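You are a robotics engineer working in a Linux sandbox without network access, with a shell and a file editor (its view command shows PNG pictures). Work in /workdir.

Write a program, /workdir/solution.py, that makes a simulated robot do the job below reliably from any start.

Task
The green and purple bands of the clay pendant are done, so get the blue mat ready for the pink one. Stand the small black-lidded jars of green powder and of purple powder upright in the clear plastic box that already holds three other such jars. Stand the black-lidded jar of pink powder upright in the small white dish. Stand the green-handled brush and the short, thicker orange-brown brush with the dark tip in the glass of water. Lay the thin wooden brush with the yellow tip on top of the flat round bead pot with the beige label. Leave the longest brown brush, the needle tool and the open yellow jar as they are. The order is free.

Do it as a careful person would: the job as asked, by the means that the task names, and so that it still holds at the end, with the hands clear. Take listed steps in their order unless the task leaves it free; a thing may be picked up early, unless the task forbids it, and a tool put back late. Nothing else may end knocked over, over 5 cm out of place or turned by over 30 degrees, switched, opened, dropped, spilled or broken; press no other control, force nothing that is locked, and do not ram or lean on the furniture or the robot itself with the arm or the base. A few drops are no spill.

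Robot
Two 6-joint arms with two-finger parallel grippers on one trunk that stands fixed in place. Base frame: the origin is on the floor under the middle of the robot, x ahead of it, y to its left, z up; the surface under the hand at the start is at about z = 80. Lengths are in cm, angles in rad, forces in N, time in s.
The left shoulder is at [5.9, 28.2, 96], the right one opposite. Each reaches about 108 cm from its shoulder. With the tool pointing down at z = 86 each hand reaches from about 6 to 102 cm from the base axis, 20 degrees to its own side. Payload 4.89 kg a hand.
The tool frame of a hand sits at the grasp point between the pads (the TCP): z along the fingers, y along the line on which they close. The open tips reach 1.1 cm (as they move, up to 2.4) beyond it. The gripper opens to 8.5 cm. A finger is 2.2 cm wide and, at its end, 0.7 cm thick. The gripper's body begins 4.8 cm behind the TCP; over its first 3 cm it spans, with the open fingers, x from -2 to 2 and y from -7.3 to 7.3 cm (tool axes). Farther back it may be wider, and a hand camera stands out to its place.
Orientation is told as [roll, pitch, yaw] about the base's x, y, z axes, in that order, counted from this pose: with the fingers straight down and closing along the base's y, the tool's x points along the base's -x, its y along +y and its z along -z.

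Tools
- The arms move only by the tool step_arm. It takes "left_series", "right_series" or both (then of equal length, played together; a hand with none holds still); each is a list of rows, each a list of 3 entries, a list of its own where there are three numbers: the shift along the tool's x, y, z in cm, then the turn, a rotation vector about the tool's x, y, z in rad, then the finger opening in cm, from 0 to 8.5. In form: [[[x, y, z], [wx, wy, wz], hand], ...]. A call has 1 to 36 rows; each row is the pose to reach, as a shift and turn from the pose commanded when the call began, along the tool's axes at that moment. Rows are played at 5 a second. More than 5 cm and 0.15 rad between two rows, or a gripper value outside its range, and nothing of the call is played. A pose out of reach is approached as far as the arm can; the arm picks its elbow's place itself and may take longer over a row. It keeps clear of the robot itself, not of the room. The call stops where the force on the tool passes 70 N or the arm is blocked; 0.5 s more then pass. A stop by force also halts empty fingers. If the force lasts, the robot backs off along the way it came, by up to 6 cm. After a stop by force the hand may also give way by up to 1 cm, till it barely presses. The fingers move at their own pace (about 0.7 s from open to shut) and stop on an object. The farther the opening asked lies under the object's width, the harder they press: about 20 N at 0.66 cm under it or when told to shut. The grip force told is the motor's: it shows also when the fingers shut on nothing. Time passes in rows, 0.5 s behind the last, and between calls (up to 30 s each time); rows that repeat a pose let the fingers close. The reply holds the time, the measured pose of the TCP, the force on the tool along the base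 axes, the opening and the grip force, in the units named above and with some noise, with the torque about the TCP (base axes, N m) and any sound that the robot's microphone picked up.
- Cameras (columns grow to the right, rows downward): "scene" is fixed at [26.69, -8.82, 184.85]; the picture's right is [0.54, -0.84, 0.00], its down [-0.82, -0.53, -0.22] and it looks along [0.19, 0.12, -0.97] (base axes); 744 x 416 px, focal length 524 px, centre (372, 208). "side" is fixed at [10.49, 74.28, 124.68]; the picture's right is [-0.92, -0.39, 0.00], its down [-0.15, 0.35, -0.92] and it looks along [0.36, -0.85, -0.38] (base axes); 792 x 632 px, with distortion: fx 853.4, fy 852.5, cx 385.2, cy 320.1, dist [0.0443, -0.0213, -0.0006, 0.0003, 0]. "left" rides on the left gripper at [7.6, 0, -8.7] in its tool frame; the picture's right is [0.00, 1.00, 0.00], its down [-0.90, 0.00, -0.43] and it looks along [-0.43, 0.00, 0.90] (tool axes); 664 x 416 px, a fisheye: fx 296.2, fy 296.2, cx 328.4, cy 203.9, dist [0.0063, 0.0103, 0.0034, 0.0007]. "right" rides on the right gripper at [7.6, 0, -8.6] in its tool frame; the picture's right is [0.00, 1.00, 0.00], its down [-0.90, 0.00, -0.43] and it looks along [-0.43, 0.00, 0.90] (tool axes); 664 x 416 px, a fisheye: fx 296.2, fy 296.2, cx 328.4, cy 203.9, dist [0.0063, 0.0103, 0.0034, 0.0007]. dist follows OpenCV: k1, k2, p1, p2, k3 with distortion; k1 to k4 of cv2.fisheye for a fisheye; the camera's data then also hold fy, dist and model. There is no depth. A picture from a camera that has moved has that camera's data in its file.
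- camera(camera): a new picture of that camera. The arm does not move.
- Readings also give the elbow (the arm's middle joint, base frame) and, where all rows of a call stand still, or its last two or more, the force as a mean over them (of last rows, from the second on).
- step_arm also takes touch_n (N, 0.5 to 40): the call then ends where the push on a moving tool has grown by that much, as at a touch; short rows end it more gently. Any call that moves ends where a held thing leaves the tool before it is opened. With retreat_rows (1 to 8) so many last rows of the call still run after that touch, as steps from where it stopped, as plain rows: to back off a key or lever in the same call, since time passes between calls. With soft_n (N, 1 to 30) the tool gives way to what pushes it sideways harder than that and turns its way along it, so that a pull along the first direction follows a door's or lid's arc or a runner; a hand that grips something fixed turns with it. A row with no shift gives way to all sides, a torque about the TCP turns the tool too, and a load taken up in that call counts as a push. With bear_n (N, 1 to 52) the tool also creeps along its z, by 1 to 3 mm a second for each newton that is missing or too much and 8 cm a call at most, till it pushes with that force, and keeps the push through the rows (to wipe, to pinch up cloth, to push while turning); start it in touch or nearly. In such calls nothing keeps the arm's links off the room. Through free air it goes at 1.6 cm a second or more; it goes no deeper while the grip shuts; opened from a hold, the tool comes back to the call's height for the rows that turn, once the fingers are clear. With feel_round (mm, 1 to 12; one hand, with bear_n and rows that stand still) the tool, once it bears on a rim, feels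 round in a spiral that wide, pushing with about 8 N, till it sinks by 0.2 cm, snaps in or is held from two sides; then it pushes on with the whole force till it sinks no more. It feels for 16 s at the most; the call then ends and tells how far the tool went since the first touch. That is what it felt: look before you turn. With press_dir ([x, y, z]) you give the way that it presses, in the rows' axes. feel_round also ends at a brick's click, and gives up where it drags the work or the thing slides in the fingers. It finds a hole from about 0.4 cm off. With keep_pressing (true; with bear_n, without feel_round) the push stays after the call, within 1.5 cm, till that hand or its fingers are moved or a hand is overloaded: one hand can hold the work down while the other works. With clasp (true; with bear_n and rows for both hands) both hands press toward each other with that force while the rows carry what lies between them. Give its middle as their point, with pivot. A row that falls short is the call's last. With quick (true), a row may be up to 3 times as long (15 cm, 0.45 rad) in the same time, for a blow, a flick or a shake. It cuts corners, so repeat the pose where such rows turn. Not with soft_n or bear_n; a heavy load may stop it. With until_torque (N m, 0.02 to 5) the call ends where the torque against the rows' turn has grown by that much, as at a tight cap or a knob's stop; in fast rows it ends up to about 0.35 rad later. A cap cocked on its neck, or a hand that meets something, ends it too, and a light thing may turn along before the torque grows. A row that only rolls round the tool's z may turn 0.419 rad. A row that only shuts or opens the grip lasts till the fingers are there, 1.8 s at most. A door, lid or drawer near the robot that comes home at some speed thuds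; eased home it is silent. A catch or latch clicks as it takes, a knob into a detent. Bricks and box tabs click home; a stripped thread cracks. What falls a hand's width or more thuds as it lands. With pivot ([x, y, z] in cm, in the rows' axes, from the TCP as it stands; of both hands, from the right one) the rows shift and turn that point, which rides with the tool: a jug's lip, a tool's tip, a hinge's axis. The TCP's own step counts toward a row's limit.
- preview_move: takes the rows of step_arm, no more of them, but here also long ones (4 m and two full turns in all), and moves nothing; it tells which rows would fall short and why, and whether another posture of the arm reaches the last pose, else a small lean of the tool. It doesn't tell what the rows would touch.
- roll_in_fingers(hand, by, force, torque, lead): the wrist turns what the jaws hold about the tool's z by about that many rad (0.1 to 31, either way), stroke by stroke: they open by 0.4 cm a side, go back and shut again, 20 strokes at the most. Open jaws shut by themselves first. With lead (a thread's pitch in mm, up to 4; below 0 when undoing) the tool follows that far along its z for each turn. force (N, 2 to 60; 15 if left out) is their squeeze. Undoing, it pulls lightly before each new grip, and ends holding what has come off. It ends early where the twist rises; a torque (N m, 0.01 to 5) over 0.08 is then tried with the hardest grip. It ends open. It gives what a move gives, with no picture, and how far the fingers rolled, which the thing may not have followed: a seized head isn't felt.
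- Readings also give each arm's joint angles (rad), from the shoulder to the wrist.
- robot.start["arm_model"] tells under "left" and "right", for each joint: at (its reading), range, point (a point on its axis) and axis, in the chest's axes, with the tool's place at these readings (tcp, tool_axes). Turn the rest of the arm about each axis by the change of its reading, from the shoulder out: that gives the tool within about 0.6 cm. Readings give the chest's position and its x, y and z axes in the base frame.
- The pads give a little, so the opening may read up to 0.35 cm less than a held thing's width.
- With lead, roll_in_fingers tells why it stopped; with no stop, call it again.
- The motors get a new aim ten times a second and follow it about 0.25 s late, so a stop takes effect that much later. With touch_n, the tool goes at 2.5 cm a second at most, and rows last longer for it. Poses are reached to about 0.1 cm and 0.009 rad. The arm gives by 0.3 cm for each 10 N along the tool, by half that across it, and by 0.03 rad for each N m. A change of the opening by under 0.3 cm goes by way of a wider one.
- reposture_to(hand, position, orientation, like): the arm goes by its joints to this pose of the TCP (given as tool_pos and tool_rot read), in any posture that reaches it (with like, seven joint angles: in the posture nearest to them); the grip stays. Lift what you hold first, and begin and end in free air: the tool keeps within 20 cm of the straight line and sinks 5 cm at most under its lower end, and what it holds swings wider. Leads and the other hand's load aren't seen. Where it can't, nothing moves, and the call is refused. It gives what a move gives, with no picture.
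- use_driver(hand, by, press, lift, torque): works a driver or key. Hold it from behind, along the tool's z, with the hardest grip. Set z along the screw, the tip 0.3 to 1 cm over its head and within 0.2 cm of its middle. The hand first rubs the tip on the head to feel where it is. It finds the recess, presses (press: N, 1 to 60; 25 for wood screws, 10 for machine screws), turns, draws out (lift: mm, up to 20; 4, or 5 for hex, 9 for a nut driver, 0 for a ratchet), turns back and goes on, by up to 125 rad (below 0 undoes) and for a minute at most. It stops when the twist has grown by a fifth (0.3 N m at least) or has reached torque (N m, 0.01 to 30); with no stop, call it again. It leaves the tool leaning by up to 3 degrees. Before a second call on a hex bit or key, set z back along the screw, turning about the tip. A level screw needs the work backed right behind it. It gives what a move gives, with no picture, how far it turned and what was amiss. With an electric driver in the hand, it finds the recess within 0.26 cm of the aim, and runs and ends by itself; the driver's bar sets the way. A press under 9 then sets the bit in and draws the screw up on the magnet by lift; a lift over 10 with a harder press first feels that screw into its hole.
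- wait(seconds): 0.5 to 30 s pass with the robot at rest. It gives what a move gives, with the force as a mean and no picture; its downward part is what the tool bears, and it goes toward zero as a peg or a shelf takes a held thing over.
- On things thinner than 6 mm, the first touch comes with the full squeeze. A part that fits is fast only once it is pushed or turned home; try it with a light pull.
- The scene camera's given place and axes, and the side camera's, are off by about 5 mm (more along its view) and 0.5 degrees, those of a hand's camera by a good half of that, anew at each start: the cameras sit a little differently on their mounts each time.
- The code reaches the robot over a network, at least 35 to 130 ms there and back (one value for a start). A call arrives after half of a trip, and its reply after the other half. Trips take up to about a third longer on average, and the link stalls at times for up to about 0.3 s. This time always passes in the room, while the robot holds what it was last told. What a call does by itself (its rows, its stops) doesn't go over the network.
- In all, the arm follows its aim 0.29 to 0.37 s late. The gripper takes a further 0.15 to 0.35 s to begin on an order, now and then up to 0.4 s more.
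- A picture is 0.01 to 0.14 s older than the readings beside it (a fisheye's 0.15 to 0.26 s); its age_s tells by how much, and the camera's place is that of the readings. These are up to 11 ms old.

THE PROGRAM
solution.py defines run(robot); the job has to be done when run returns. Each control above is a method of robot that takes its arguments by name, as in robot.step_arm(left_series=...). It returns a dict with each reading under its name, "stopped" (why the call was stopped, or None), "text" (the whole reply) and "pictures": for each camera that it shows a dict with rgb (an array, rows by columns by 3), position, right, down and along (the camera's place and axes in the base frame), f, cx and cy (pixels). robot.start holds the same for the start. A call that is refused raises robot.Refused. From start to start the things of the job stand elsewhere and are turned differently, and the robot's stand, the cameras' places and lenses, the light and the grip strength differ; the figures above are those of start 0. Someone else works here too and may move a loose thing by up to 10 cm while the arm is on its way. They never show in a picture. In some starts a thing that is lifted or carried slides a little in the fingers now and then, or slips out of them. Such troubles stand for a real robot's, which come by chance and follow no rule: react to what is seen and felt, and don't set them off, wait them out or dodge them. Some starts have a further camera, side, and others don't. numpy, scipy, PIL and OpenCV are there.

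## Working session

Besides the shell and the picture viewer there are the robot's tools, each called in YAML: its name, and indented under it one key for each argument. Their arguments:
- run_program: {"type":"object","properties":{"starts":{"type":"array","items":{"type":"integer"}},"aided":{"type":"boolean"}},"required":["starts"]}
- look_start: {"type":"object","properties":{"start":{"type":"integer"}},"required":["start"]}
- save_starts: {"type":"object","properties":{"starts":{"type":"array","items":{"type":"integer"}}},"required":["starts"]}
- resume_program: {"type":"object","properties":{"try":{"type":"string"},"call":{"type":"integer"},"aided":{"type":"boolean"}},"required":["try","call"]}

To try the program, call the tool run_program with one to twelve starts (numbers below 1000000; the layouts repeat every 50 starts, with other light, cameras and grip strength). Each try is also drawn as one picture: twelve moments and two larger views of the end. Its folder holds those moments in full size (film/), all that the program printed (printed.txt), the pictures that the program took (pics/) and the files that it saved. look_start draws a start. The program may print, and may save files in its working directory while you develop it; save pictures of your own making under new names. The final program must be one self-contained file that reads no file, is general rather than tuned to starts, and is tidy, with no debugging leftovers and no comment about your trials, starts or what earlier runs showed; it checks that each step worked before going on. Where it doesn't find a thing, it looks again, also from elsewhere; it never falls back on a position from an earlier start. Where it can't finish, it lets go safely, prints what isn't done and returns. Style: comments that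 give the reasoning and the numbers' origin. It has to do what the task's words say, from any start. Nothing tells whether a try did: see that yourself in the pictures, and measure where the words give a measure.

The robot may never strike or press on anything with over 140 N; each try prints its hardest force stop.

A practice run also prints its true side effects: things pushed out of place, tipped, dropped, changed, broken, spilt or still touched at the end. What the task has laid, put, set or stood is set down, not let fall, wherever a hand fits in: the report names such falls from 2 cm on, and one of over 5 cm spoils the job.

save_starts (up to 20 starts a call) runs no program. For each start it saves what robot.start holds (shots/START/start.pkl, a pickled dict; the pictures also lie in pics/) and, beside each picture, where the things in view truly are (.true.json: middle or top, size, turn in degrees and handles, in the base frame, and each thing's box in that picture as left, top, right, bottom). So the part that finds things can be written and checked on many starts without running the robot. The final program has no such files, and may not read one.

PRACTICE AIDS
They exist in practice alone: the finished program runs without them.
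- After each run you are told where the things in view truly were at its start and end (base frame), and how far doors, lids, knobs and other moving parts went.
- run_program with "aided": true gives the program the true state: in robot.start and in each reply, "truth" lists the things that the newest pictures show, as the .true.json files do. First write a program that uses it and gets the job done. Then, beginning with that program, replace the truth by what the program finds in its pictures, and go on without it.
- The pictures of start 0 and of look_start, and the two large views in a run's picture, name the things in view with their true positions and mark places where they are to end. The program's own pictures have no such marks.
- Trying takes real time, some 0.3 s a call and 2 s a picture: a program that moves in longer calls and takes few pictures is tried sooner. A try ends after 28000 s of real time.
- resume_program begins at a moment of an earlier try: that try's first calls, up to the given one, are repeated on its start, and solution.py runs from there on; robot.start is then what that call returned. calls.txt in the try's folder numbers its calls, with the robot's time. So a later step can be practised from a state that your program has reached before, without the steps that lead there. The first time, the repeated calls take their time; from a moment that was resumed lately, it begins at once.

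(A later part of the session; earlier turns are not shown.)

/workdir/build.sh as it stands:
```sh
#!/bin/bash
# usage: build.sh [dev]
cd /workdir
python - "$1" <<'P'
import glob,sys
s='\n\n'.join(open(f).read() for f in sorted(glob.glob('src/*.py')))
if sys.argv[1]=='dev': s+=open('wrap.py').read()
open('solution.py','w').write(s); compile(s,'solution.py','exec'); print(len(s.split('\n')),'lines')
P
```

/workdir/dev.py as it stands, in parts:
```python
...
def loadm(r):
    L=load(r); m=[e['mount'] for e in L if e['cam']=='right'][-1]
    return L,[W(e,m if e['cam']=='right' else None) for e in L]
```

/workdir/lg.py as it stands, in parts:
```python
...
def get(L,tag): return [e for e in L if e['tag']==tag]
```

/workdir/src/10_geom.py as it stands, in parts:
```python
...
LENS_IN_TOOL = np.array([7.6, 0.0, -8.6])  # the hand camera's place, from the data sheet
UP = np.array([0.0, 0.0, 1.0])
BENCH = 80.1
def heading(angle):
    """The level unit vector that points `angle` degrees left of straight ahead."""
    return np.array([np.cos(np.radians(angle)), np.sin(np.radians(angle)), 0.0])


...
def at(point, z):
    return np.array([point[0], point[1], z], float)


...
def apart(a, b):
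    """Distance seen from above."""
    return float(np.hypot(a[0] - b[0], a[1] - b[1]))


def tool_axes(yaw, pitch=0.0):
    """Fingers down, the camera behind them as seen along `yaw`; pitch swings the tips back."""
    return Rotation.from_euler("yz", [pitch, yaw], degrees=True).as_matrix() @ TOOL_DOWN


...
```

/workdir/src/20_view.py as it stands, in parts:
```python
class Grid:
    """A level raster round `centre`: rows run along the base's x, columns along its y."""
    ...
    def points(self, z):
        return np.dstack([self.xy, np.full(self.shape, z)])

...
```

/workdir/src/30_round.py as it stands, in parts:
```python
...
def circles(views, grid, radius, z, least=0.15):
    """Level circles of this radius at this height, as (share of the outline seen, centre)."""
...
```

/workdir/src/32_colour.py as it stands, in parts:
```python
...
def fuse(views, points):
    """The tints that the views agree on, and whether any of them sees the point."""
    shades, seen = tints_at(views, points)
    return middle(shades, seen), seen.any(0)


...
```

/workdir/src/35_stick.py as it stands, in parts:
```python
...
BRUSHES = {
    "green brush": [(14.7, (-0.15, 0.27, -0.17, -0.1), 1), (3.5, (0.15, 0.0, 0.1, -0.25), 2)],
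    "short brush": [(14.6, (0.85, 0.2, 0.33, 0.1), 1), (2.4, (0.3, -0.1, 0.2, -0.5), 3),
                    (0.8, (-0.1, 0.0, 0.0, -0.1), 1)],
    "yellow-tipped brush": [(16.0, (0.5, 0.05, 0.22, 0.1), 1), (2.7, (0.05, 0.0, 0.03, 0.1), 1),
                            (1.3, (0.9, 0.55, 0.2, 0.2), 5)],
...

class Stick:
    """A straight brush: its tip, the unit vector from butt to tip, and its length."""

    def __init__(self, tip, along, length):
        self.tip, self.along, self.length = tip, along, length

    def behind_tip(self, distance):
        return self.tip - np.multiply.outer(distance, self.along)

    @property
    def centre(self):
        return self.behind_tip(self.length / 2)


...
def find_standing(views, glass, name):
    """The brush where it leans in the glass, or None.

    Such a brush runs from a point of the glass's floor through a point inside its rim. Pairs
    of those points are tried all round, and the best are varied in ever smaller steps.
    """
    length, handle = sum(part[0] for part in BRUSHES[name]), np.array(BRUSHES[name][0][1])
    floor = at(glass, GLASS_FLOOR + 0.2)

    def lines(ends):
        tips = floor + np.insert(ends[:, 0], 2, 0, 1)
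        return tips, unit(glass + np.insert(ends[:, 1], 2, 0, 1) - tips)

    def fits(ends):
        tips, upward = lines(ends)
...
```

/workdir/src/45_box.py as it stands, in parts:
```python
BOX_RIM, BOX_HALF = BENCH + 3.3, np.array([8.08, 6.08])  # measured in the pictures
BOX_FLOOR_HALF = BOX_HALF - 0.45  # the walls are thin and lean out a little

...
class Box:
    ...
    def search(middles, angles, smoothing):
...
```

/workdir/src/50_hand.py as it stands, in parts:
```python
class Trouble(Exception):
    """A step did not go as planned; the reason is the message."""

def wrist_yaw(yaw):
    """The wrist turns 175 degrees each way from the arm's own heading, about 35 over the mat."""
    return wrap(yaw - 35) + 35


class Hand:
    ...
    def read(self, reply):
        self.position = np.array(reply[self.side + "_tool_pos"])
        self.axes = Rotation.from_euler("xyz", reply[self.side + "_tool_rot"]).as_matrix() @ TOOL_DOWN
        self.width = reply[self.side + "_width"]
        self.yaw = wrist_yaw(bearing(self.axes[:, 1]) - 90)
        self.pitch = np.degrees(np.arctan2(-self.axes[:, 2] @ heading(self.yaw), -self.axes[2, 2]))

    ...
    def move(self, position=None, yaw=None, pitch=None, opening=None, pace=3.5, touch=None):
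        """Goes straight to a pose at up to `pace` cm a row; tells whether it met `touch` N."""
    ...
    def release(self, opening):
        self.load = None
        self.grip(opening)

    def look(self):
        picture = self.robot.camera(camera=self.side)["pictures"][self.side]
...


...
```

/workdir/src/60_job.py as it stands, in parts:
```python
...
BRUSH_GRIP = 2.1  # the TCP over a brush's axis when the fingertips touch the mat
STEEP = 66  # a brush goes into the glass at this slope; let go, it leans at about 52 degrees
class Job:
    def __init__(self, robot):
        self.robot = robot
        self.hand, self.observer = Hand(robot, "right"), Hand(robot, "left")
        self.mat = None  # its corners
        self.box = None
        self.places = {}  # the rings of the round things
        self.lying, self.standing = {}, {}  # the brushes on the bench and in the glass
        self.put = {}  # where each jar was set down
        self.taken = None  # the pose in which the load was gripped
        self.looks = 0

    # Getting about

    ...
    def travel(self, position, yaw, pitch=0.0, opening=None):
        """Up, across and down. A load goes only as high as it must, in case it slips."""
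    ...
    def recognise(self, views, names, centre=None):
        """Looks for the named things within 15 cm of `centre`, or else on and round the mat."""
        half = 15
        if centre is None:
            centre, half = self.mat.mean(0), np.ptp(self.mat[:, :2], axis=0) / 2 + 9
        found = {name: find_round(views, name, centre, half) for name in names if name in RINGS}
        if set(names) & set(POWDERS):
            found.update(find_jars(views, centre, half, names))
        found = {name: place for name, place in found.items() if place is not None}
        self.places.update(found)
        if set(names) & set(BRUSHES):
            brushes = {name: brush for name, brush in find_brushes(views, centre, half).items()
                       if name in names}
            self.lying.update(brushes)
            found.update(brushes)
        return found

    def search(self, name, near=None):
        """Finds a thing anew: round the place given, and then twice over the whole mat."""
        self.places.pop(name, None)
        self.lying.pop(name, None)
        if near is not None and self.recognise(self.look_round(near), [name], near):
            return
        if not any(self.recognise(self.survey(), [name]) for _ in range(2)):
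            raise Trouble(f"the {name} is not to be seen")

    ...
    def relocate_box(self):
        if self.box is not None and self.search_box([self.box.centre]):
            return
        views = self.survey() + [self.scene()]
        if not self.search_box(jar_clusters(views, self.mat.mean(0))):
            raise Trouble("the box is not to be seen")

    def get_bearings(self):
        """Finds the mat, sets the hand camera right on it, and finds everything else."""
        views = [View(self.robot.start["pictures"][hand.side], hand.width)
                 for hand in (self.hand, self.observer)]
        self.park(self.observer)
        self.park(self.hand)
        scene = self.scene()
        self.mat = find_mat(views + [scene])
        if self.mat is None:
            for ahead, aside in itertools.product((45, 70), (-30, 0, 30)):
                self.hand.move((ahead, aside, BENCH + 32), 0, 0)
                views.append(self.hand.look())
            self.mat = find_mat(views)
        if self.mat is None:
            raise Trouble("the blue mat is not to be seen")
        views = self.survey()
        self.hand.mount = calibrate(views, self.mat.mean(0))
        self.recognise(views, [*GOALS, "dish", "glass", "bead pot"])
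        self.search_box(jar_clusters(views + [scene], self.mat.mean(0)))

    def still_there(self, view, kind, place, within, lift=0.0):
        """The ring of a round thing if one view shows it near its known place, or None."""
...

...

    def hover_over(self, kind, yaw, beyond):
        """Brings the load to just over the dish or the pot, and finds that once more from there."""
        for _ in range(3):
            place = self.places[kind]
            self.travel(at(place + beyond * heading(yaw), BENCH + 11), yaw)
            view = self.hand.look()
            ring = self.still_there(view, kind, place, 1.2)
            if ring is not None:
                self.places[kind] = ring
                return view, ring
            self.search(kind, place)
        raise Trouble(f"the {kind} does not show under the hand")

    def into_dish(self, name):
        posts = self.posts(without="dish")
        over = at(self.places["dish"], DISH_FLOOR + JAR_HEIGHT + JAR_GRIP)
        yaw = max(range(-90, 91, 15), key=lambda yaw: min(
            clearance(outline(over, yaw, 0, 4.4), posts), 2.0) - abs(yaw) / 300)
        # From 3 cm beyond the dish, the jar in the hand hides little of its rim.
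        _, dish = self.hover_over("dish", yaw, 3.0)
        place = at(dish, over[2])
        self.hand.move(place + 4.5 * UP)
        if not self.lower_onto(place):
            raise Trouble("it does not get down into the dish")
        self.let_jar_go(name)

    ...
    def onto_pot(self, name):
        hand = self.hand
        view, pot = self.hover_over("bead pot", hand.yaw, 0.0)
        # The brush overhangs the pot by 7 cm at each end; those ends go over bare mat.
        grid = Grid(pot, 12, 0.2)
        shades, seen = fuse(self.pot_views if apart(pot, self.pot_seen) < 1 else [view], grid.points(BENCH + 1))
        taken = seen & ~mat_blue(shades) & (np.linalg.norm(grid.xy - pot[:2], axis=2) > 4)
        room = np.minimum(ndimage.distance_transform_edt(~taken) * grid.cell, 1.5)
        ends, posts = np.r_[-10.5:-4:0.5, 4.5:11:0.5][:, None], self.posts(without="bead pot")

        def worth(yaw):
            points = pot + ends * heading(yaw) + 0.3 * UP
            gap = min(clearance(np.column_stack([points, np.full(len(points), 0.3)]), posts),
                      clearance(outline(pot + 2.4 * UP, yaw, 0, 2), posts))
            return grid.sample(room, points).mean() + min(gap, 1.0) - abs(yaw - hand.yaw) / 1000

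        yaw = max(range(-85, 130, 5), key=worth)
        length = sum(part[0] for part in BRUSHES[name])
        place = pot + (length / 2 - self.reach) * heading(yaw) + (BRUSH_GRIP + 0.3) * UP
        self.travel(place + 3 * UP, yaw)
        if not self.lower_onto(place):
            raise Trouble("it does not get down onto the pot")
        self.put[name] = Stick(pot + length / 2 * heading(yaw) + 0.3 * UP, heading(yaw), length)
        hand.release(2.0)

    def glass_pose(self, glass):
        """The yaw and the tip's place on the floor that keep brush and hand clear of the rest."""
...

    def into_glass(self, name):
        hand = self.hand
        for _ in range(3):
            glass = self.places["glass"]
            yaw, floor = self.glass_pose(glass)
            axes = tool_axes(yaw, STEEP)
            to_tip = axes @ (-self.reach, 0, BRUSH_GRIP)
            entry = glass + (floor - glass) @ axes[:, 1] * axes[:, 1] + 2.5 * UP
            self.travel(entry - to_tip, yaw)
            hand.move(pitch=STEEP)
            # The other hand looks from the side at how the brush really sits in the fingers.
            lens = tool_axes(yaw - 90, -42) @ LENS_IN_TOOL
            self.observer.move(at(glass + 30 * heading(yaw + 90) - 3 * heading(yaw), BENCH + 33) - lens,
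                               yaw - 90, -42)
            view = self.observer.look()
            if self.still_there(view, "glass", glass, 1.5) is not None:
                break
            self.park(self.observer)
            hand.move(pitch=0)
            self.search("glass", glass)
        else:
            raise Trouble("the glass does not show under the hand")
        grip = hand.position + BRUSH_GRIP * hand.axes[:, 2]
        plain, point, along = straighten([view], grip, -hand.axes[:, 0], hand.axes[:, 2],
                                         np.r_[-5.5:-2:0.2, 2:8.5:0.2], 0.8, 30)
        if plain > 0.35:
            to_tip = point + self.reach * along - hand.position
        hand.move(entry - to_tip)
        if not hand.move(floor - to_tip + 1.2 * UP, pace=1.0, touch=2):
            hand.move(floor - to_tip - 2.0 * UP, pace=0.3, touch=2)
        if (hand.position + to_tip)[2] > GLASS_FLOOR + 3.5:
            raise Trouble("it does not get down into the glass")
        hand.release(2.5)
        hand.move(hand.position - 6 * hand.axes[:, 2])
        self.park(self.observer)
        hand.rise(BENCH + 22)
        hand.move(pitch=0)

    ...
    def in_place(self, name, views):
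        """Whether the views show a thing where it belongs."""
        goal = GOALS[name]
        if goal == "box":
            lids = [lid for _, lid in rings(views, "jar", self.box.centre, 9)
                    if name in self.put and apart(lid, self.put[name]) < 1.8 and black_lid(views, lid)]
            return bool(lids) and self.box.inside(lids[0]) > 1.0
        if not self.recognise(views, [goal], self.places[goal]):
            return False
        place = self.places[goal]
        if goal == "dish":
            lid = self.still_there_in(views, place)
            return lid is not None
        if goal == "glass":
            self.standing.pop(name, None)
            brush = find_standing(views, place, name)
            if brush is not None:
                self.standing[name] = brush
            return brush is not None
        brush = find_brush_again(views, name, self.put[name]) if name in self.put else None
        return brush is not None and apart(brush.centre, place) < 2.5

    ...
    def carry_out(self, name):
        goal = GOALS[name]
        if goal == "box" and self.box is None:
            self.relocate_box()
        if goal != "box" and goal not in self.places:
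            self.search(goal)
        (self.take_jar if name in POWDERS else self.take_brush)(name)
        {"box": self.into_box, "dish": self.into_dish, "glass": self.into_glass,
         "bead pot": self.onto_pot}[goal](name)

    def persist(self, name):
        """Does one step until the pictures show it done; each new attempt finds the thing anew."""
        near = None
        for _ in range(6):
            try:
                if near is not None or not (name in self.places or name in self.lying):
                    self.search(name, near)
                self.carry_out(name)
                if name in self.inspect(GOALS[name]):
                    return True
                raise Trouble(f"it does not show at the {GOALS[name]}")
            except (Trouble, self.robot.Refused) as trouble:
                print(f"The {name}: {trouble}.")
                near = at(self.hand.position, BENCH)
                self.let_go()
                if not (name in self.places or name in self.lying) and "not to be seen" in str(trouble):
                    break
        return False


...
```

View /workdir/v/a.png

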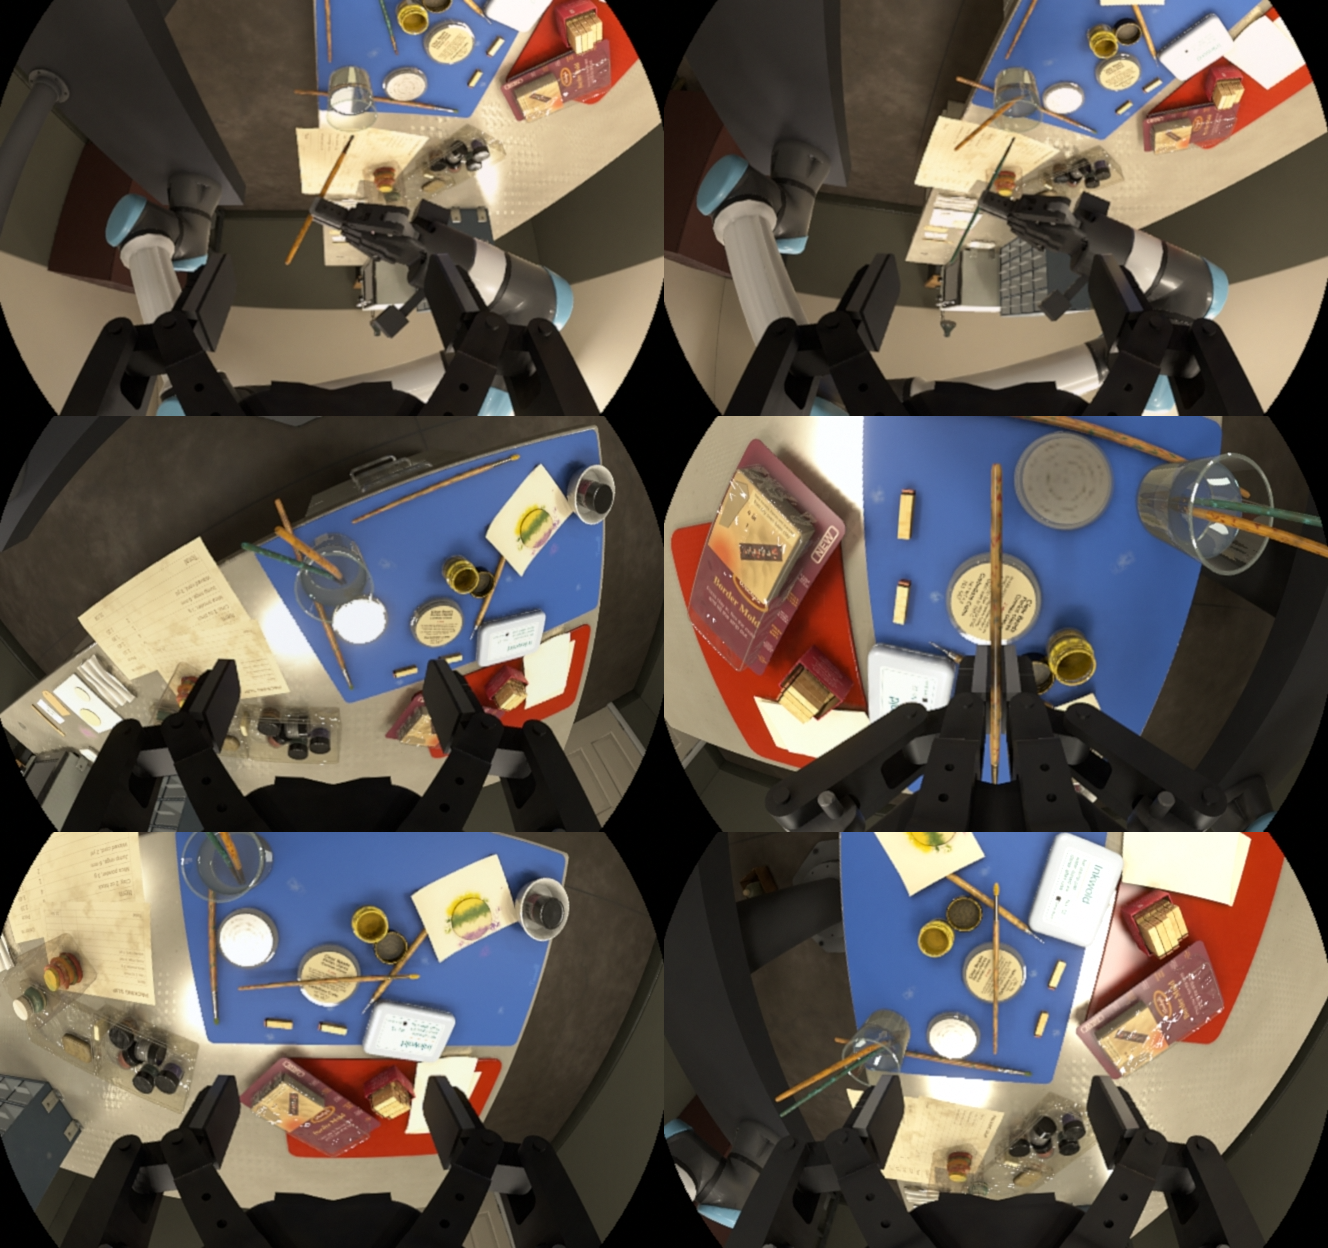

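```bash
cd /workdir && cat > /tmp/t.py <<'E'
import sys; sys.path.insert(0,'/workdir')
from dev import *
L,vs=loadm('007_start0'); S=vs[1:7]
for n,c,r0,z0 in(('lid',(60,-8),1.75,83.7),('lid',(60.5,18.1),1.75,83.7),('dish',(47.1,25.3),3.55,82.8),('glass',(44.5,-6.9),3.3,87.7),('pot',(57.2,1.6),3.0,81.45),('yellow',(51.1,5.5),1.7,82.6)):
    R=[]
    for z in z0+np.arange(-0.6,0.61,0.15):
        for r in r0+np.arange(-0.2,0.21,0.05):
            o=circles(S,Grid(c,r0+1),r,z)
            if o: R.append((o[0][0],r,z,*(o[0][1][:2]-c)))
    R=np.array(sorted(R)[::-1]); print(n,R[:3])
E
python /tmp/t.py | tr -d '\n' | sed 's/\]\]/]]\n/g'
python - <<'E'
p='/workdir/src/45_box.py'; s=open(p).read()
s=s.replace("BOX_RIM, BOX_HALF = BENCH + 3.3, np.array([8.08, 6.08])","BOX_RIM, BOX_HALF = BENCH + 3.55, np.array([8.18, 6.18])").replace("BOX_HALF - 0.45","BOX_HALF - 0.55")
open(p,'w').write(s)
p='/workdir/src/50_hand.py'; s=open(p).read()
s=s.replace('''def wrist_yaw''','''class Missing(Trouble):
    """A thing has been looked for everywhere in vain."""


def wrist_yaw''')
open(p,'w').write(s)
p='/workdir/src/60_job.py'; s=open(p).read()
s=s.replace('raise Trouble(f"the {name} is not to be seen")','raise Missing(f"the {name} is not to be seen")').replace('raise Trouble("the box is not to be seen")','raise Missing("the box is not to be seen")').replace('raise Trouble("the blue mat is not to be seen")','raise Missing("the blue mat is not to be seen")')
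s=s.replace('''                if not (name in self.places or name in self.lying) and "not to be seen" in str(trouble):
''','''                if isinstance(trouble, Missing):
''')
s=s.replace("""        self.taken = None  # the pose in which the load was gripped
""","""        self.taken = None  # the pose in which the load was gripped
        self.reach = None  # how far the tip of a held brush is from the fingers
        self.views = []  # the latest views in which something was recognised
""")
s=s.replace("""            found.update(brushes)
        return found""","""            found.update(brushes)
        self.views = views
        return found""")
s=s.replace("fuse(self.pot_views if apart(pot, self.pot_seen) < 1 else [view], grid.points(BENCH + 1))","fuse(self.views, grid.points(BENCH + 1))")
s=s.replace('''        view, pot = self.hover_over("bead pot", hand.yaw, 0.0)''','''        pot = self.hover_over("bead pot", hand.yaw, 0.0, BENCH + 11)''')
s=s.replace('''_, dish = self.hover_over("dish", yaw, 3.0)''','''dish = self.hover_over("dish", yaw, 3.0, BENCH + 11)''')
a=s.index('    def hover_over'); b=s.index('    def into_dish')
s=s[:a]+'''    def hover_over(self, goal, yaw, beyond, z):
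        """Brings the load over a round goal, and finds that once more from there."""
        for _ in range(3):
            place = self.places[goal]
            self.travel(at(place + beyond * heading(yaw), z), yaw)
            ring = self.still_there(self.hand.look(), goal, place, 1.2)
            if ring is not None:
                self.places[goal] = ring
                return ring
            self.search(goal, place)
        raise Trouble(f"the {goal} does not show under the hand")

'''+s[b:]
a=s.index('    def into_glass'); b=s.index('        grip = hand.position + BRUSH_GRIP')
s=s[:a]+'''    def into_glass(self, name):
        hand = self.hand
        yaw, floor = self.glass_pose(self.places["glass"])
        floor -= self.places["glass"]
        axes = tool_axes(yaw, STEEP)
        to_tip = axes @ (-self.reach, 0, BRUSH_GRIP)
        # The tip enters in the middle of the rim, and moves to its place on the way down.
        entry = floor @ axes[:, 1] * axes[:, 1] + 2.5 * UP
        glass = self.hover_over("glass", yaw, 1.0, (self.places["glass"] + entry - to_tip)[2])
        floor, entry = glass + floor, glass + entry
        hand.move(entry - to_tip, yaw, STEEP)
        # The other hand looks from the side at how the brush really sits in the fingers.
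        lens = tool_axes(yaw - 90, -42) @ LENS_IN_TOOL
        self.observer.move(at(glass + 30 * heading(yaw + 90) - 3 * heading(yaw), BENCH + 33) - lens,
                           yaw - 90, -42)
        view = self.observer.look()
'''+s[b:]
s=s.replace('''        hand.release(2.5)
''','''        self.observer.look()
        hand.release(2.5)
        self.standing[name] = Stick(floor + 1.2 * heading(yaw), -tool_axes(yaw, 55)[:, 0], brush_length(name))
''')
s=s.replace("length = sum(part[0] for part in BRUSHES[name])","length = brush_length(name)")
s=s.replace('''        if goal == "glass":
            self.pot_views, self.pot_seen = views, self.places.get("bead pot", centre)
''','')
s=s.replace('''        if goal != "box" and goal not in self.places:
            self.search(goal)
''','''        if goal == "bead pot" or (goal != "box" and goal not in self.places):
            self.search(goal, self.places.get(goal))
''')
s=s.replace("""        (self.take_jar if name""","""        (self.take_jar if name""")
open(p,'w').write(s)
p='/workdir/src/35_stick.py'; s=open(p).read()
s=s.replace("length, handle = sum(part[0] for part in BRUSHES[name]), np.array","length, handle = brush_length(name), np.array")
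s=s.replace('''class Stick:''','''def brush_length(name):
    return sum(length for length, _, _ in BRUSHES[name])


class Stick:''')
open(p,'w').write(s)
E
./build.sh dev
```

```text
lid [[ 0.77  1.7  83.85  0.03  0.08] [ 0.76  1.7  83.7   0.06  0.04] [ 0.75  1.65 84.    0.    0.08]]
lid [[ 0.7   1.75 83.7  -0.01  0.05] [ 0.7   1.65 83.85  0.02  0.02] [ 0.69  1.7  83.85 -0.02  0.03]]
dish [[ 0.9   3.65 82.8  -0.02  0.02] [ 0.89  3.6  82.8  -0.01  0.01] [ 0.87  3.6  82.95  0.01 -0.07]]
glass [[ 0.61  3.45 87.7   0.02  0.09] [ 0.59  3.5  87.7   0.01  0.08] [ 0.56  3.3  87.85 -0.04  0.14]]
pot [[ 0.89  3.   81.6   0.03  0.02] [ 0.87  3.   81.75  0.01  0.04] [ 0.87  2.95 81.6   0.02  0.03]]
yellow [[ 0.77  1.8  82.3  -0.03  0.05] [ 0.75  1.85 82.3  -0.04  0.04] [ 0.74  1.8  82.15 -0.03  0.04]]
1350 lines
```

run_program:
  starts: [1,2,3,4,5,6,7,8]
  aided: true

```text
start 1: the program ran to its end; ended at 354 s after 171 calls; force stops 0; side effects: none; picture: runs/008_start1/film.png
truly, at the start (base frame, cm): green mica jar middle [65.0, -8.0, 81.8], turned 35.0 degrees; clear pigment box top [73.9, -25.7, 80.1], turned -116.0 degrees; purple mica jar middle [60.3, 24.9, 81.8], turned 92.0 degrees; pink mica jar middle [65.5, 18.1, 81.8], turned 28.0 degrees; mixing dish top [51.2, 25.7, 80.5], turned -152.0 degrees; thin paint brush middle [52.4, 6.7, 80.4], turned -69.0 degrees; water cup top [49.5, -6.9, 80.6], turned -90.0 degrees; round paint brush middle [46.2, 6.5, 80.4], turned 92.0 degrees; bead pot middle [62.2, 1.6, 80.7], turned 67.0 degrees; short paint brush middle [49.2, 4.5, 80.4], turned -79.0 degrees; purple mica jar lid middle [60.3, 24.9, 83.0], turned 92.0 degrees; mixing dish middle [51.2, 25.7, 81.5], turned -152.0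 degrees; pink mica jar lid middle [65.5, 18.1, 83.0], turned 28.0 degrees; oval clay pendant middle [55.0, 17.3, 80.3], turned -60.0 degrees; paper scrap middle [53.7, 16.5, 80.3]; brush water glass middle [49.5, -6.8, 83.9], turned -90.0 degrees
truly, at the end (base frame, cm): green mica jar middle [77.1, -25.9, 81.8], turned 25.0 degrees; clear pigment box top [73.9, -25.6, 80.1], turned -116.0 degrees; purple mica jar middle [76.8, -21.4, 81.8], turned 141.0 degrees; pink mica jar middle [51.3, 25.7, 82.2], turned 28.0 degrees; mixing dish top [51.2, 25.7, 80.5], turned -152.0 degrees; thin paint brush middle [46.5, -6.3, 88.0], turned 2.0 degrees; water cup top [49.5, -7.0, 80.6], turned -90.0 degrees; round paint brush middle [62.3, 1.8, 81.8], turned 95.0 degrees; bead pot middle [62.2, 1.6, 80.7], turned 67.0 degrees; short paint brush middle [46.7, -7.1, 87.8], turned 0.0 degrees; paper wipe middle [51.8, -52.8, 80.6]; glaze pot lid middle [63.0, -45.5, 84.3], turned 166.0 degrees; clay scrap middle [59.0, -34.4, 84.6], turned 168.0 degrees; clear plastic bag middle [58.8, -34.3, 84.5]; round clay blank middle [51.8, -64.2, 80.7], turned -90.0 degrees; clay scrap middle [58.8, -34.6, 83.9], turned -124.0 degrees

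start 2: the program ran to its end; ended at 350 s after 169 calls; force stops 0; side effects: none; picture: runs/008_start2/film.png
truly, at the start (base frame, cm): green mica jar middle [60.0, -8.0, 81.8], turned 35.0 degrees; clear pigment box top [68.9, -25.6, 80.1], turned -116.0 degrees; purple mica jar middle [55.3, 24.9, 81.8], turned 92.0 degrees; pink mica jar middle [60.5, 18.1, 81.8], turned 28.0 degrees; mixing dish top [45.6, 25.2, 80.5], turned -12.0 degrees; thin paint brush middle [47.4, 6.7, 80.4], turned -69.0 degrees; water cup top [44.5, -6.9, 80.6], turned -90.0 degrees; round paint brush middle [41.2, 6.5, 80.4], turned 92.0 degrees; bead pot middle [57.2, 1.6, 80.7], turned 67.0 degrees; short paint brush middle [44.2, 4.5, 80.4], turned -79.0 degrees; clay scrap middle [54.0, -34.4, 84.6], turned 168.0 degrees; clear plastic bag middle [53.8, -34.3, 84.5]; gold mica jar lid middle [63.8, -26.5, 83.0], turned -13.0 degrees; clay scrap middle [53.8, -34.6, 83.9], turned -124.0 degrees; clay scrap middle [54.2, -34.3, 83.2], turned -170.0 degrees; green mica jar lid middle [60.0, -8.0, 83.0], turned 35.0 degrees
truly, at the end (base frame, cm): green mica jar middle [72.4, -26.0, 81.8], turned 25.0 degrees; clear pigment box top [68.9, -25.6, 80.1], turned -116.0 degrees; purple mica jar middle [72.4, -21.7, 81.8], turned 142.0 degrees; pink mica jar middle [45.5, 25.3, 82.2], turned 28.0 degrees; mixing dish top [45.6, 25.2, 80.5], turned -12.0 degrees; thin paint brush middle [41.6, -6.5, 88.0], turned 1.0 degrees; water cup top [44.5, -6.9, 80.6], turned -89.0 degrees; round paint brush middle [57.2, 1.3, 81.8], turned 95.0 degrees; bead pot middle [57.2, 1.6, 80.7], turned 67.0 degrees; short paint brush middle [41.8, -7.6, 87.8], turned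 5.0 degrees; glaze pot lid middle [58.0, -45.5, 84.3], turned 166.0 degrees; paper wipe middle [46.8, -52.8, 80.6]; clay scrap middle [54.0, -34.4, 84.6], turned 168.0 degrees; glaze pot middle [58.0, -45.5, 82.3], turned 166.0 degrees; clear plastic bag middle [53.8, -34.3, 84.5]; clay scrap middle [53.8, -34.6, 83.9], turned -124.0 degrees

start 3: the program ran to its end; ended at 398 s after 185 calls; force stops 0; side effects: none; picture: runs/008_start3/film.png
truly, at the start (base frame, cm): green mica jar middle [60.0, -8.0, 81.8], turned 35.0 degrees; clear pigment box top [68.9, -25.6, 80.1], turned -116.0 degrees; purple mica jar middle [55.3, 24.9, 81.8], turned 92.0 degrees; pink mica jar middle [60.5, 18.1, 81.8], turned 28.0 degrees; mixing dish top [42.9, 20.9, 80.5], turned -90.0 degrees; thin paint brush middle [47.4, 6.7, 80.4], turned -69.0 degrees; water cup top [44.5, -6.9, 80.6], turned -90.0 degrees; round paint brush middle [41.2, 6.5, 80.4], turned 92.0 degrees; bead pot middle [57.2, 1.6, 80.7], turned 67.0 degrees; short paint brush middle [44.2, 4.5, 80.4], turned -79.0 degrees; purple mica jar lid middle [55.3, 24.9, 83.0], turned 92.0 degrees; pink mica jar lid middle [60.5, 18.1, 83.0], turned 28.0 degrees; plain card middle [76.3, 18.6, 80.7]; green mica jar lid middle [60.0, -8.0, 83.0], turned 35.0 degrees; letter stamp middle [73.6, 9.9, 85.1], turned -139.0 degrees; plain card middle [78.4, 19.6, 80.4]
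truly, at the end (base frame, cm): green mica jar middle [72.0, -26.1, 81.8], turned 23.0 degrees; clear pigment box top [68.9, -25.7, 80.1], turned -116.0 degrees; purple mica jar middle [71.7, -21.7, 81.8], turned 141.0 degrees; pink mica jar middle [42.7, 20.9, 82.3], turned 23.0 degrees; mixing dish top [42.9, 20.9, 80.5], turned -90.0 degrees; thin paint brush middle [41.6, -7.4, 88.0], turned 0.0 degrees; water cup top [44.5, -6.9, 80.6], turned -90.0 degrees; round paint brush middle [57.3, 1.5, 81.8], turned 95.0 degrees; bead pot middle [57.2, 1.6, 80.7], turned 67.0 degrees; short paint brush middle [41.7, -6.6, 87.8], turned 0.0 degrees; glaze pot lid middle [58.0, -45.5, 84.3], turned 166.0 degrees; paper wipe middle [46.8, -52.8, 80.6]; clay scrap middle [54.0, -34.4, 84.6], turned 168.0 degrees; glaze pot middle [58.0, -45.5, 82.3], turned 166.0 degrees; clear plastic bag middle [53.8, -34.3, 84.5]; clay scrap middle [53.8, -34.6, 83.9], turned -124.0 degrees
The green brush: it slipped out of the fingers.

start 4: the program ran to its end; ended at 362 s after 173 calls; force stops 0; side effects: none; picture: runs/008_start4/film.png
truly, at the start (base frame, cm): green mica jar middle [60.0, -13.0, 81.8], turned 35.0 degrees; clear pigment box top [68.9, -30.6, 80.1], turned -116.0 degrees; purple mica jar middle [55.3, 19.9, 81.8], turned 92.0 degrees; pink mica jar middle [60.5, 13.1, 81.8], turned 28.0 degrees; mixing dish top [43.0, 17.7, 80.5], turned -90.0 degrees; thin paint brush middle [47.4, 1.7, 80.4], turned -69.0 degrees; water cup top [44.5, -11.9, 80.6], turned -90.0 degrees; round paint brush middle [41.2, 1.5, 80.4], turned 92.0 degrees; bead pot middle [57.2, -3.4, 80.7], turned 67.0 degrees; short paint brush middle [44.2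, -0.5, 80.4], turned -79.0 degrees; purple mica jar lid middle [55.3, 19.9, 83.0], turned 92.0 degrees; gold mica jar lid middle [63.8, -31.5, 83.0], turned -13.0 degrees; clay scrap middle [54.0, -39.4, 84.6], turned 168.0 degrees; pink mica jar lid middle [60.5, 13.1, 83.0], turned 28.0 degrees; clear plastic bag middle [53.8, -39.3, 84.5]; silver mica jar middle [66.9, -28.3, 81.9], turned 163.0 degrees
truly, at the end (base frame, cm): green mica jar middle [72.0, -30.5, 81.8], turned 26.0 degrees; clear pigment box top [68.9, -30.7, 80.1], turned -116.0 degrees; purple mica jar middle [71.8, -26.3, 81.8], turned 141.0 degrees; pink mica jar middle [42.8, 17.7, 82.2], turned 28.0 degrees; mixing dish top [43.0, 17.7, 80.5], turned -90.0 degrees; thin paint brush middle [41.6, -12.5, 88.0], turned 2.0 degrees; water cup top [44.5, -11.9, 80.6], turned -90.0 degrees; round paint brush middle [57.2, -3.3, 81.8], turned 95.0 degrees; bead pot middle [57.2, -3.4, 80.7], turned 67.0 degrees; short paint brush middle [41.7, -11.7, 87.8], turned -1.0 degrees; glaze pot lid middle [58.0, -50.5, 84.3], turned 166.0 degrees; clay scrap middle [54.0, -39.4, 84.6], turned 168.0 degrees; clear plastic bag middle [53.8, -39.3, 84.5]; clay scrap middle [53.8, -39.6, 83.9], turned -124.0 degrees; clay scrap middle [54.2, -39.3, 83.2], turned -170.0 degrees; paper wipe middle [46.8, -57.8, 80.6]

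start 5: the program ran to its end; ended at 366 s after 169 calls; force stops 0; side effects: none; picture: runs/008_start5/film.png
truly, at the start (base frame, cm): green mica jar middle [60.0, -3.0, 81.8], turned 35.0 degrees; clear pigment box top [68.9, -20.6, 80.1], turned -116.0 degrees; purple mica jar middle [55.3, 29.9, 81.8], turned 92.0 degrees; pink mica jar middle [60.5, 23.1, 81.8], turned 28.0 degrees; mixing dish top [44.6, 30.7, 80.5], turned -32.0 degrees; thin paint brush middle [47.4, 11.7, 80.4], turned -69.0 degrees; water cup top [44.5, -1.9, 80.7], turned -90.0 degrees; round paint brush middle [41.2, 11.5, 80.4], turned 92.0 degrees; bead pot middle [57.2, 6.6, 80.7], turned 67.0 degrees; short paint brush middle [44.2, 9.5, 80.4], turned -79.0 degrees; purple mica jar lid middle [55.3, 29.9, 83.0], turned 92.0 degrees; pink mica jar lid middle [60.5, 23.1, 83.0], turned 28.0 degrees; clay scrap middle [54.0, -29.4, 84.6], turned 168.0 degrees; gold mica jar lid middle [63.8, -21.5, 83.0], turned -13.0 degrees; clear plastic bag middle [53.8, -29.3, 84.5]; clay scrap middle [53.8, -29.6, 83.9], turned -124.0 degrees
truly, at the end (base frame, cm): green mica jar middle [72.3, -20.7, 81.8], turned 23.0 degrees; clear pigment box top [68.9, -20.7, 80.1], turned -116.0 degrees; purple mica jar middle [71.4, -16.3, 81.8], turned 141.0 degrees; pink mica jar middle [44.5, 30.7, 82.2], turned 27.0 degrees; mixing dish top [44.6, 30.7, 80.5], turned -32.0 degrees; thin paint brush middle [41.6, -2.4, 88.0], turned 1.0 degrees; water cup top [44.5, -1.9, 80.6], turned -90.0 degrees; round paint brush middle [57.2, 6.5, 81.8], turned 95.0 degrees; bead pot middle [57.2, 6.6, 80.7], turned 67.0 degrees; short paint brush middle [41.7, -1.8, 87.8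], turned 1.0 degrees; paper wipe middle [46.8, -47.8, 80.6]; glaze pot lid middle [58.0, -40.5, 84.3], turned 166.0 degrees; round clay blank middle [46.8, -59.2, 80.7], turned -90.0 degrees; glaze pot middle [58.0, -40.5, 82.3], turned 166.0 degrees; baking tile middle [50.0, -62.5, 80.3], turned -87.0 degrees; clay scrap middle [54.0, -29.4, 84.6], turned 168.0 degrees

start 6: the program ran to its end; ended at 360 s after 172 calls; force stops 0; side effects: none; picture: runs/008_start6/film.png
truly, at the start (base frame, cm): green mica jar middle [60.0, -3.0, 81.8], turned 35.0 degrees; clear pigment box top [68.9, -20.6, 80.1], turned -116.0 degrees; purple mica jar middle [55.3, 29.9, 81.8], turned 92.0 degrees; pink mica jar middle [60.5, 23.1, 81.8], turned 28.0 degrees; mixing dish top [45.5, 30.7, 80.5], turned 35.0 degrees; thin paint brush middle [47.4, 11.7, 80.4], turned -69.0 degrees; water cup top [44.5, -1.9, 80.7], turned -90.0 degrees; round paint brush middle [41.2, 11.5, 80.4], turned 92.0 degrees; bead pot middle [57.2, 6.6, 80.7], turned 67.0 degrees; short paint brush middle [44.2, 9.5, 80.4], turned -79.0 degrees; gold mica jar lid middle [63.8, -21.5, 83.0], turned -13.0 degrees; green mica jar lid middle [60.0, -3.0, 83.0], turned 35.0 degrees; clay scrap middle [54.0, -29.4, 84.6], turned 168.0 degrees; clear plastic bag middle [53.8, -29.3, 84.5]; clay scrap middle [53.8, -29.6, 83.9], turned -124.0 degrees; long paint brush middle [49.9, -5.8, 80.5], turned -7.0 degrees
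truly, at the end (base frame, cm): green mica jar middle [72.1, -20.7, 81.8], turned 24.0 degrees; clear pigment box top [68.9, -20.6, 80.1], turned -116.0 degrees; purple mica jar middle [72.1, -16.3, 81.8], turned 141.0 degrees; pink mica jar middle [45.3, 30.8, 82.2], turned 28.0 degrees; mixing dish top [45.5, 30.7, 80.5], turned 35.0 degrees; thin paint brush middle [41.6, -2.5, 88.0], turned 1.0 degrees; water cup top [44.5, -1.9, 80.6], turned -90.0 degrees; round paint brush middle [57.2, 6.5, 81.8], turned 95.0 degrees; bead pot middle [57.2, 6.6, 80.7], turned 67.0 degrees; short paint brush middle [41.7, -1.9, 87.8], turned 1.0 degrees; paper wipe middle [46.8, -47.8, 80.6]; glaze pot lid middle [58.0, -40.5, 84.3], turned 166.0 degrees; round clay blank middle [46.8, -59.2, 80.7], turned -90.0 degrees; glaze pot middle [58.0, -40.5, 82.3], turned 166.0 degrees; baking tile middle [50.0, -62.5, 80.3], turned -87.0 degrees; clay scrap middle [54.0, -29.4, 84.6], turned 168.0 degrees

start 7: the program ran to its end; ended at 388 s after 184 calls; force stops 0; side effects: none; picture: runs/008_start7/film.png
truly, at the start (base frame, cm): green mica jar middle [55.0, -13.0, 81.8], turned 35.0 degrees; clear pigment box top [63.9, -30.6, 80.1], turned -116.0 degrees; purple mica jar middle [50.3, 19.9, 81.8], turned 92.0 degrees; pink mica jar middle [55.5, 13.1, 81.8], turned 28.0 degrees; mixing dish top [37.8, 16.0, 80.5], turned 178.0 degrees; thin paint brush middle [42.4, 1.7, 80.4], turned -69.0 degrees; water cup top [39.5, -11.9, 80.6], turned -90.0 degrees; round paint brush middle [36.2, 1.5, 80.4], turned 92.0 degrees; bead pot middle [52.2, -3.4, 80.7], turned 67.0 degrees; short paint brush middle [39.2, -0.5, 80.4], turned -79.0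 degrees; purple mica jar lid middle [50.3, 19.9, 83.0], turned 92.0 degrees; pink mica jar lid middle [55.5, 13.1, 83.0], turned 28.0 degrees; green mica jar lid middle [55.0, -13.0, 83.0], turned 35.0 degrees; glitter pot lid middle [47.9, -12.1, 80.9], turned -70.0 degrees; gold mica jar lid middle [58.8, -31.5, 83.0], turned -13.0 degrees; oval clay pendant middle [45.2, 12.4, 80.3], turned -57.0 degrees
truly, at the end (base frame, cm): green mica jar middle [67.1, -30.7, 81.8], turned 24.0 degrees; clear pigment box top [63.9, -30.6, 80.1], turned -116.0 degrees; purple mica jar middle [66.6, -26.5, 81.8], turned 141.0 degrees; pink mica jar middle [37.9, 15.9, 82.2], turned 25.0 degrees; mixing dish top [37.8, 16.0, 80.5], turned 178.0 degrees; thin paint brush middle [36.6, -11.2, 88.0], turned -1.0 degrees; water cup top [39.5, -11.9, 80.6], turned -90.0 degrees; round paint brush middle [52.1, -3.4, 81.8], turned 95.0 degrees; bead pot middle [52.2, -3.4, 80.7], turned 67.0 degrees; short paint brush middle [36.7, -11.9, 87.8], turned 0.0 degrees; glaze pot lid middle [53.0, -50.5, 84.3], turned 166.0 degrees; clay scrap middle [49.0, -39.4, 84.6], turned 168.0 degrees; clear plastic bag middle [48.8, -39.3, 84.5]; clay scrap middle [48.8, -39.6, 83.9], turned -124.0 degrees; clay scrap middle [49.2, -39.3, 83.2], turned -170.0 degrees; glaze pot middle [53.0, -50.5, 82.3], turned 166.0 degrees
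The green brush: it slipped out of the fingers.

start 8: the program ran to its end; ended at 368 s after 171 calls; force stops 0; side effects: none; picture: runs/008_start8/film.png
truly, at the start (base frame, cm): green mica jar middle [55.0, -3.0, 81.8], turned 35.0 degrees; clear pigment box top [63.9, -20.6, 80.1], turned -116.0 degrees; purple mica jar middle [50.3, 29.9, 81.8], turned 92.0 degrees; pink mica jar middle [55.5, 23.1, 81.8], turned 28.0 degrees; mixing dish top [39.7, 30.5, 80.5], turned 164.0 degrees; thin paint brush middle [42.4, 11.7, 80.4], turned -69.0 degrees; water cup top [39.5, -1.9, 80.7], turned -90.0 degrees; round paint brush middle [36.2, 11.5, 80.4], turned 92.0 degrees; bead pot middle [52.2, 6.6, 80.7], turned 67.0 degrees; short paint brush middle [39.2, 9.5, 80.4], turned -79.0 degrees; green mica jar lid middle [55.0, -3.0, 83.0], turned 35.0 degrees; silver mica jar lid middle [62.3, -17.1, 81.9], turned 163.0 degrees; gold mica jar lid middle [58.8, -21.5, 83.0], turned -13.0 degrees; glitter pot lid middle [47.9, -2.1, 80.9], turned -70.0 degrees; silver mica jar middle [61.9, -18.3, 81.9], turned 163.0 degrees; letter stamp middle [58.4, 0.5, 80.5], turned 174.0 degrees
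truly, at the end (base frame, cm): green mica jar middle [67.0, -21.1, 81.8], turned 24.0 degrees; clear pigment box top [63.9, -20.7, 80.1], turned -116.0 degrees; purple mica jar middle [67.2, -16.6, 81.8], turned 141.0 degrees; pink mica jar middle [39.8, 30.5, 82.2], turned 27.0 degrees; mixing dish top [39.7, 30.5, 80.5], turned 164.0 degrees; thin paint brush middle [36.6, -2.6, 88.0], turned 0.0 degrees; water cup top [39.5, -1.9, 80.6], turned -90.0 degrees; round paint brush middle [52.3, 6.6, 81.8], turned 95.0 degrees; bead pot middle [52.2, 6.6, 80.7], turned 67.0 degrees; short paint brush middle [36.7, -2.0, 87.8], turned -1.0 degrees; glaze pot lid middle [53.0, -40.5, 84.3], turned 166.0 degrees; paper wipe middle [41.8, -47.8, 80.6]; round clay blank middle [41.8, -59.2, 80.7], turned -90.0 degrees; glaze pot middle [53.0, -40.5, 82.3], turned 166.0 degrees; baking tile middle [45.0, -62.5, 80.3], turned -87.0 degrees; clay scrap middle [49.0, -29.4, 84.6], turned 168.0 degrees
```

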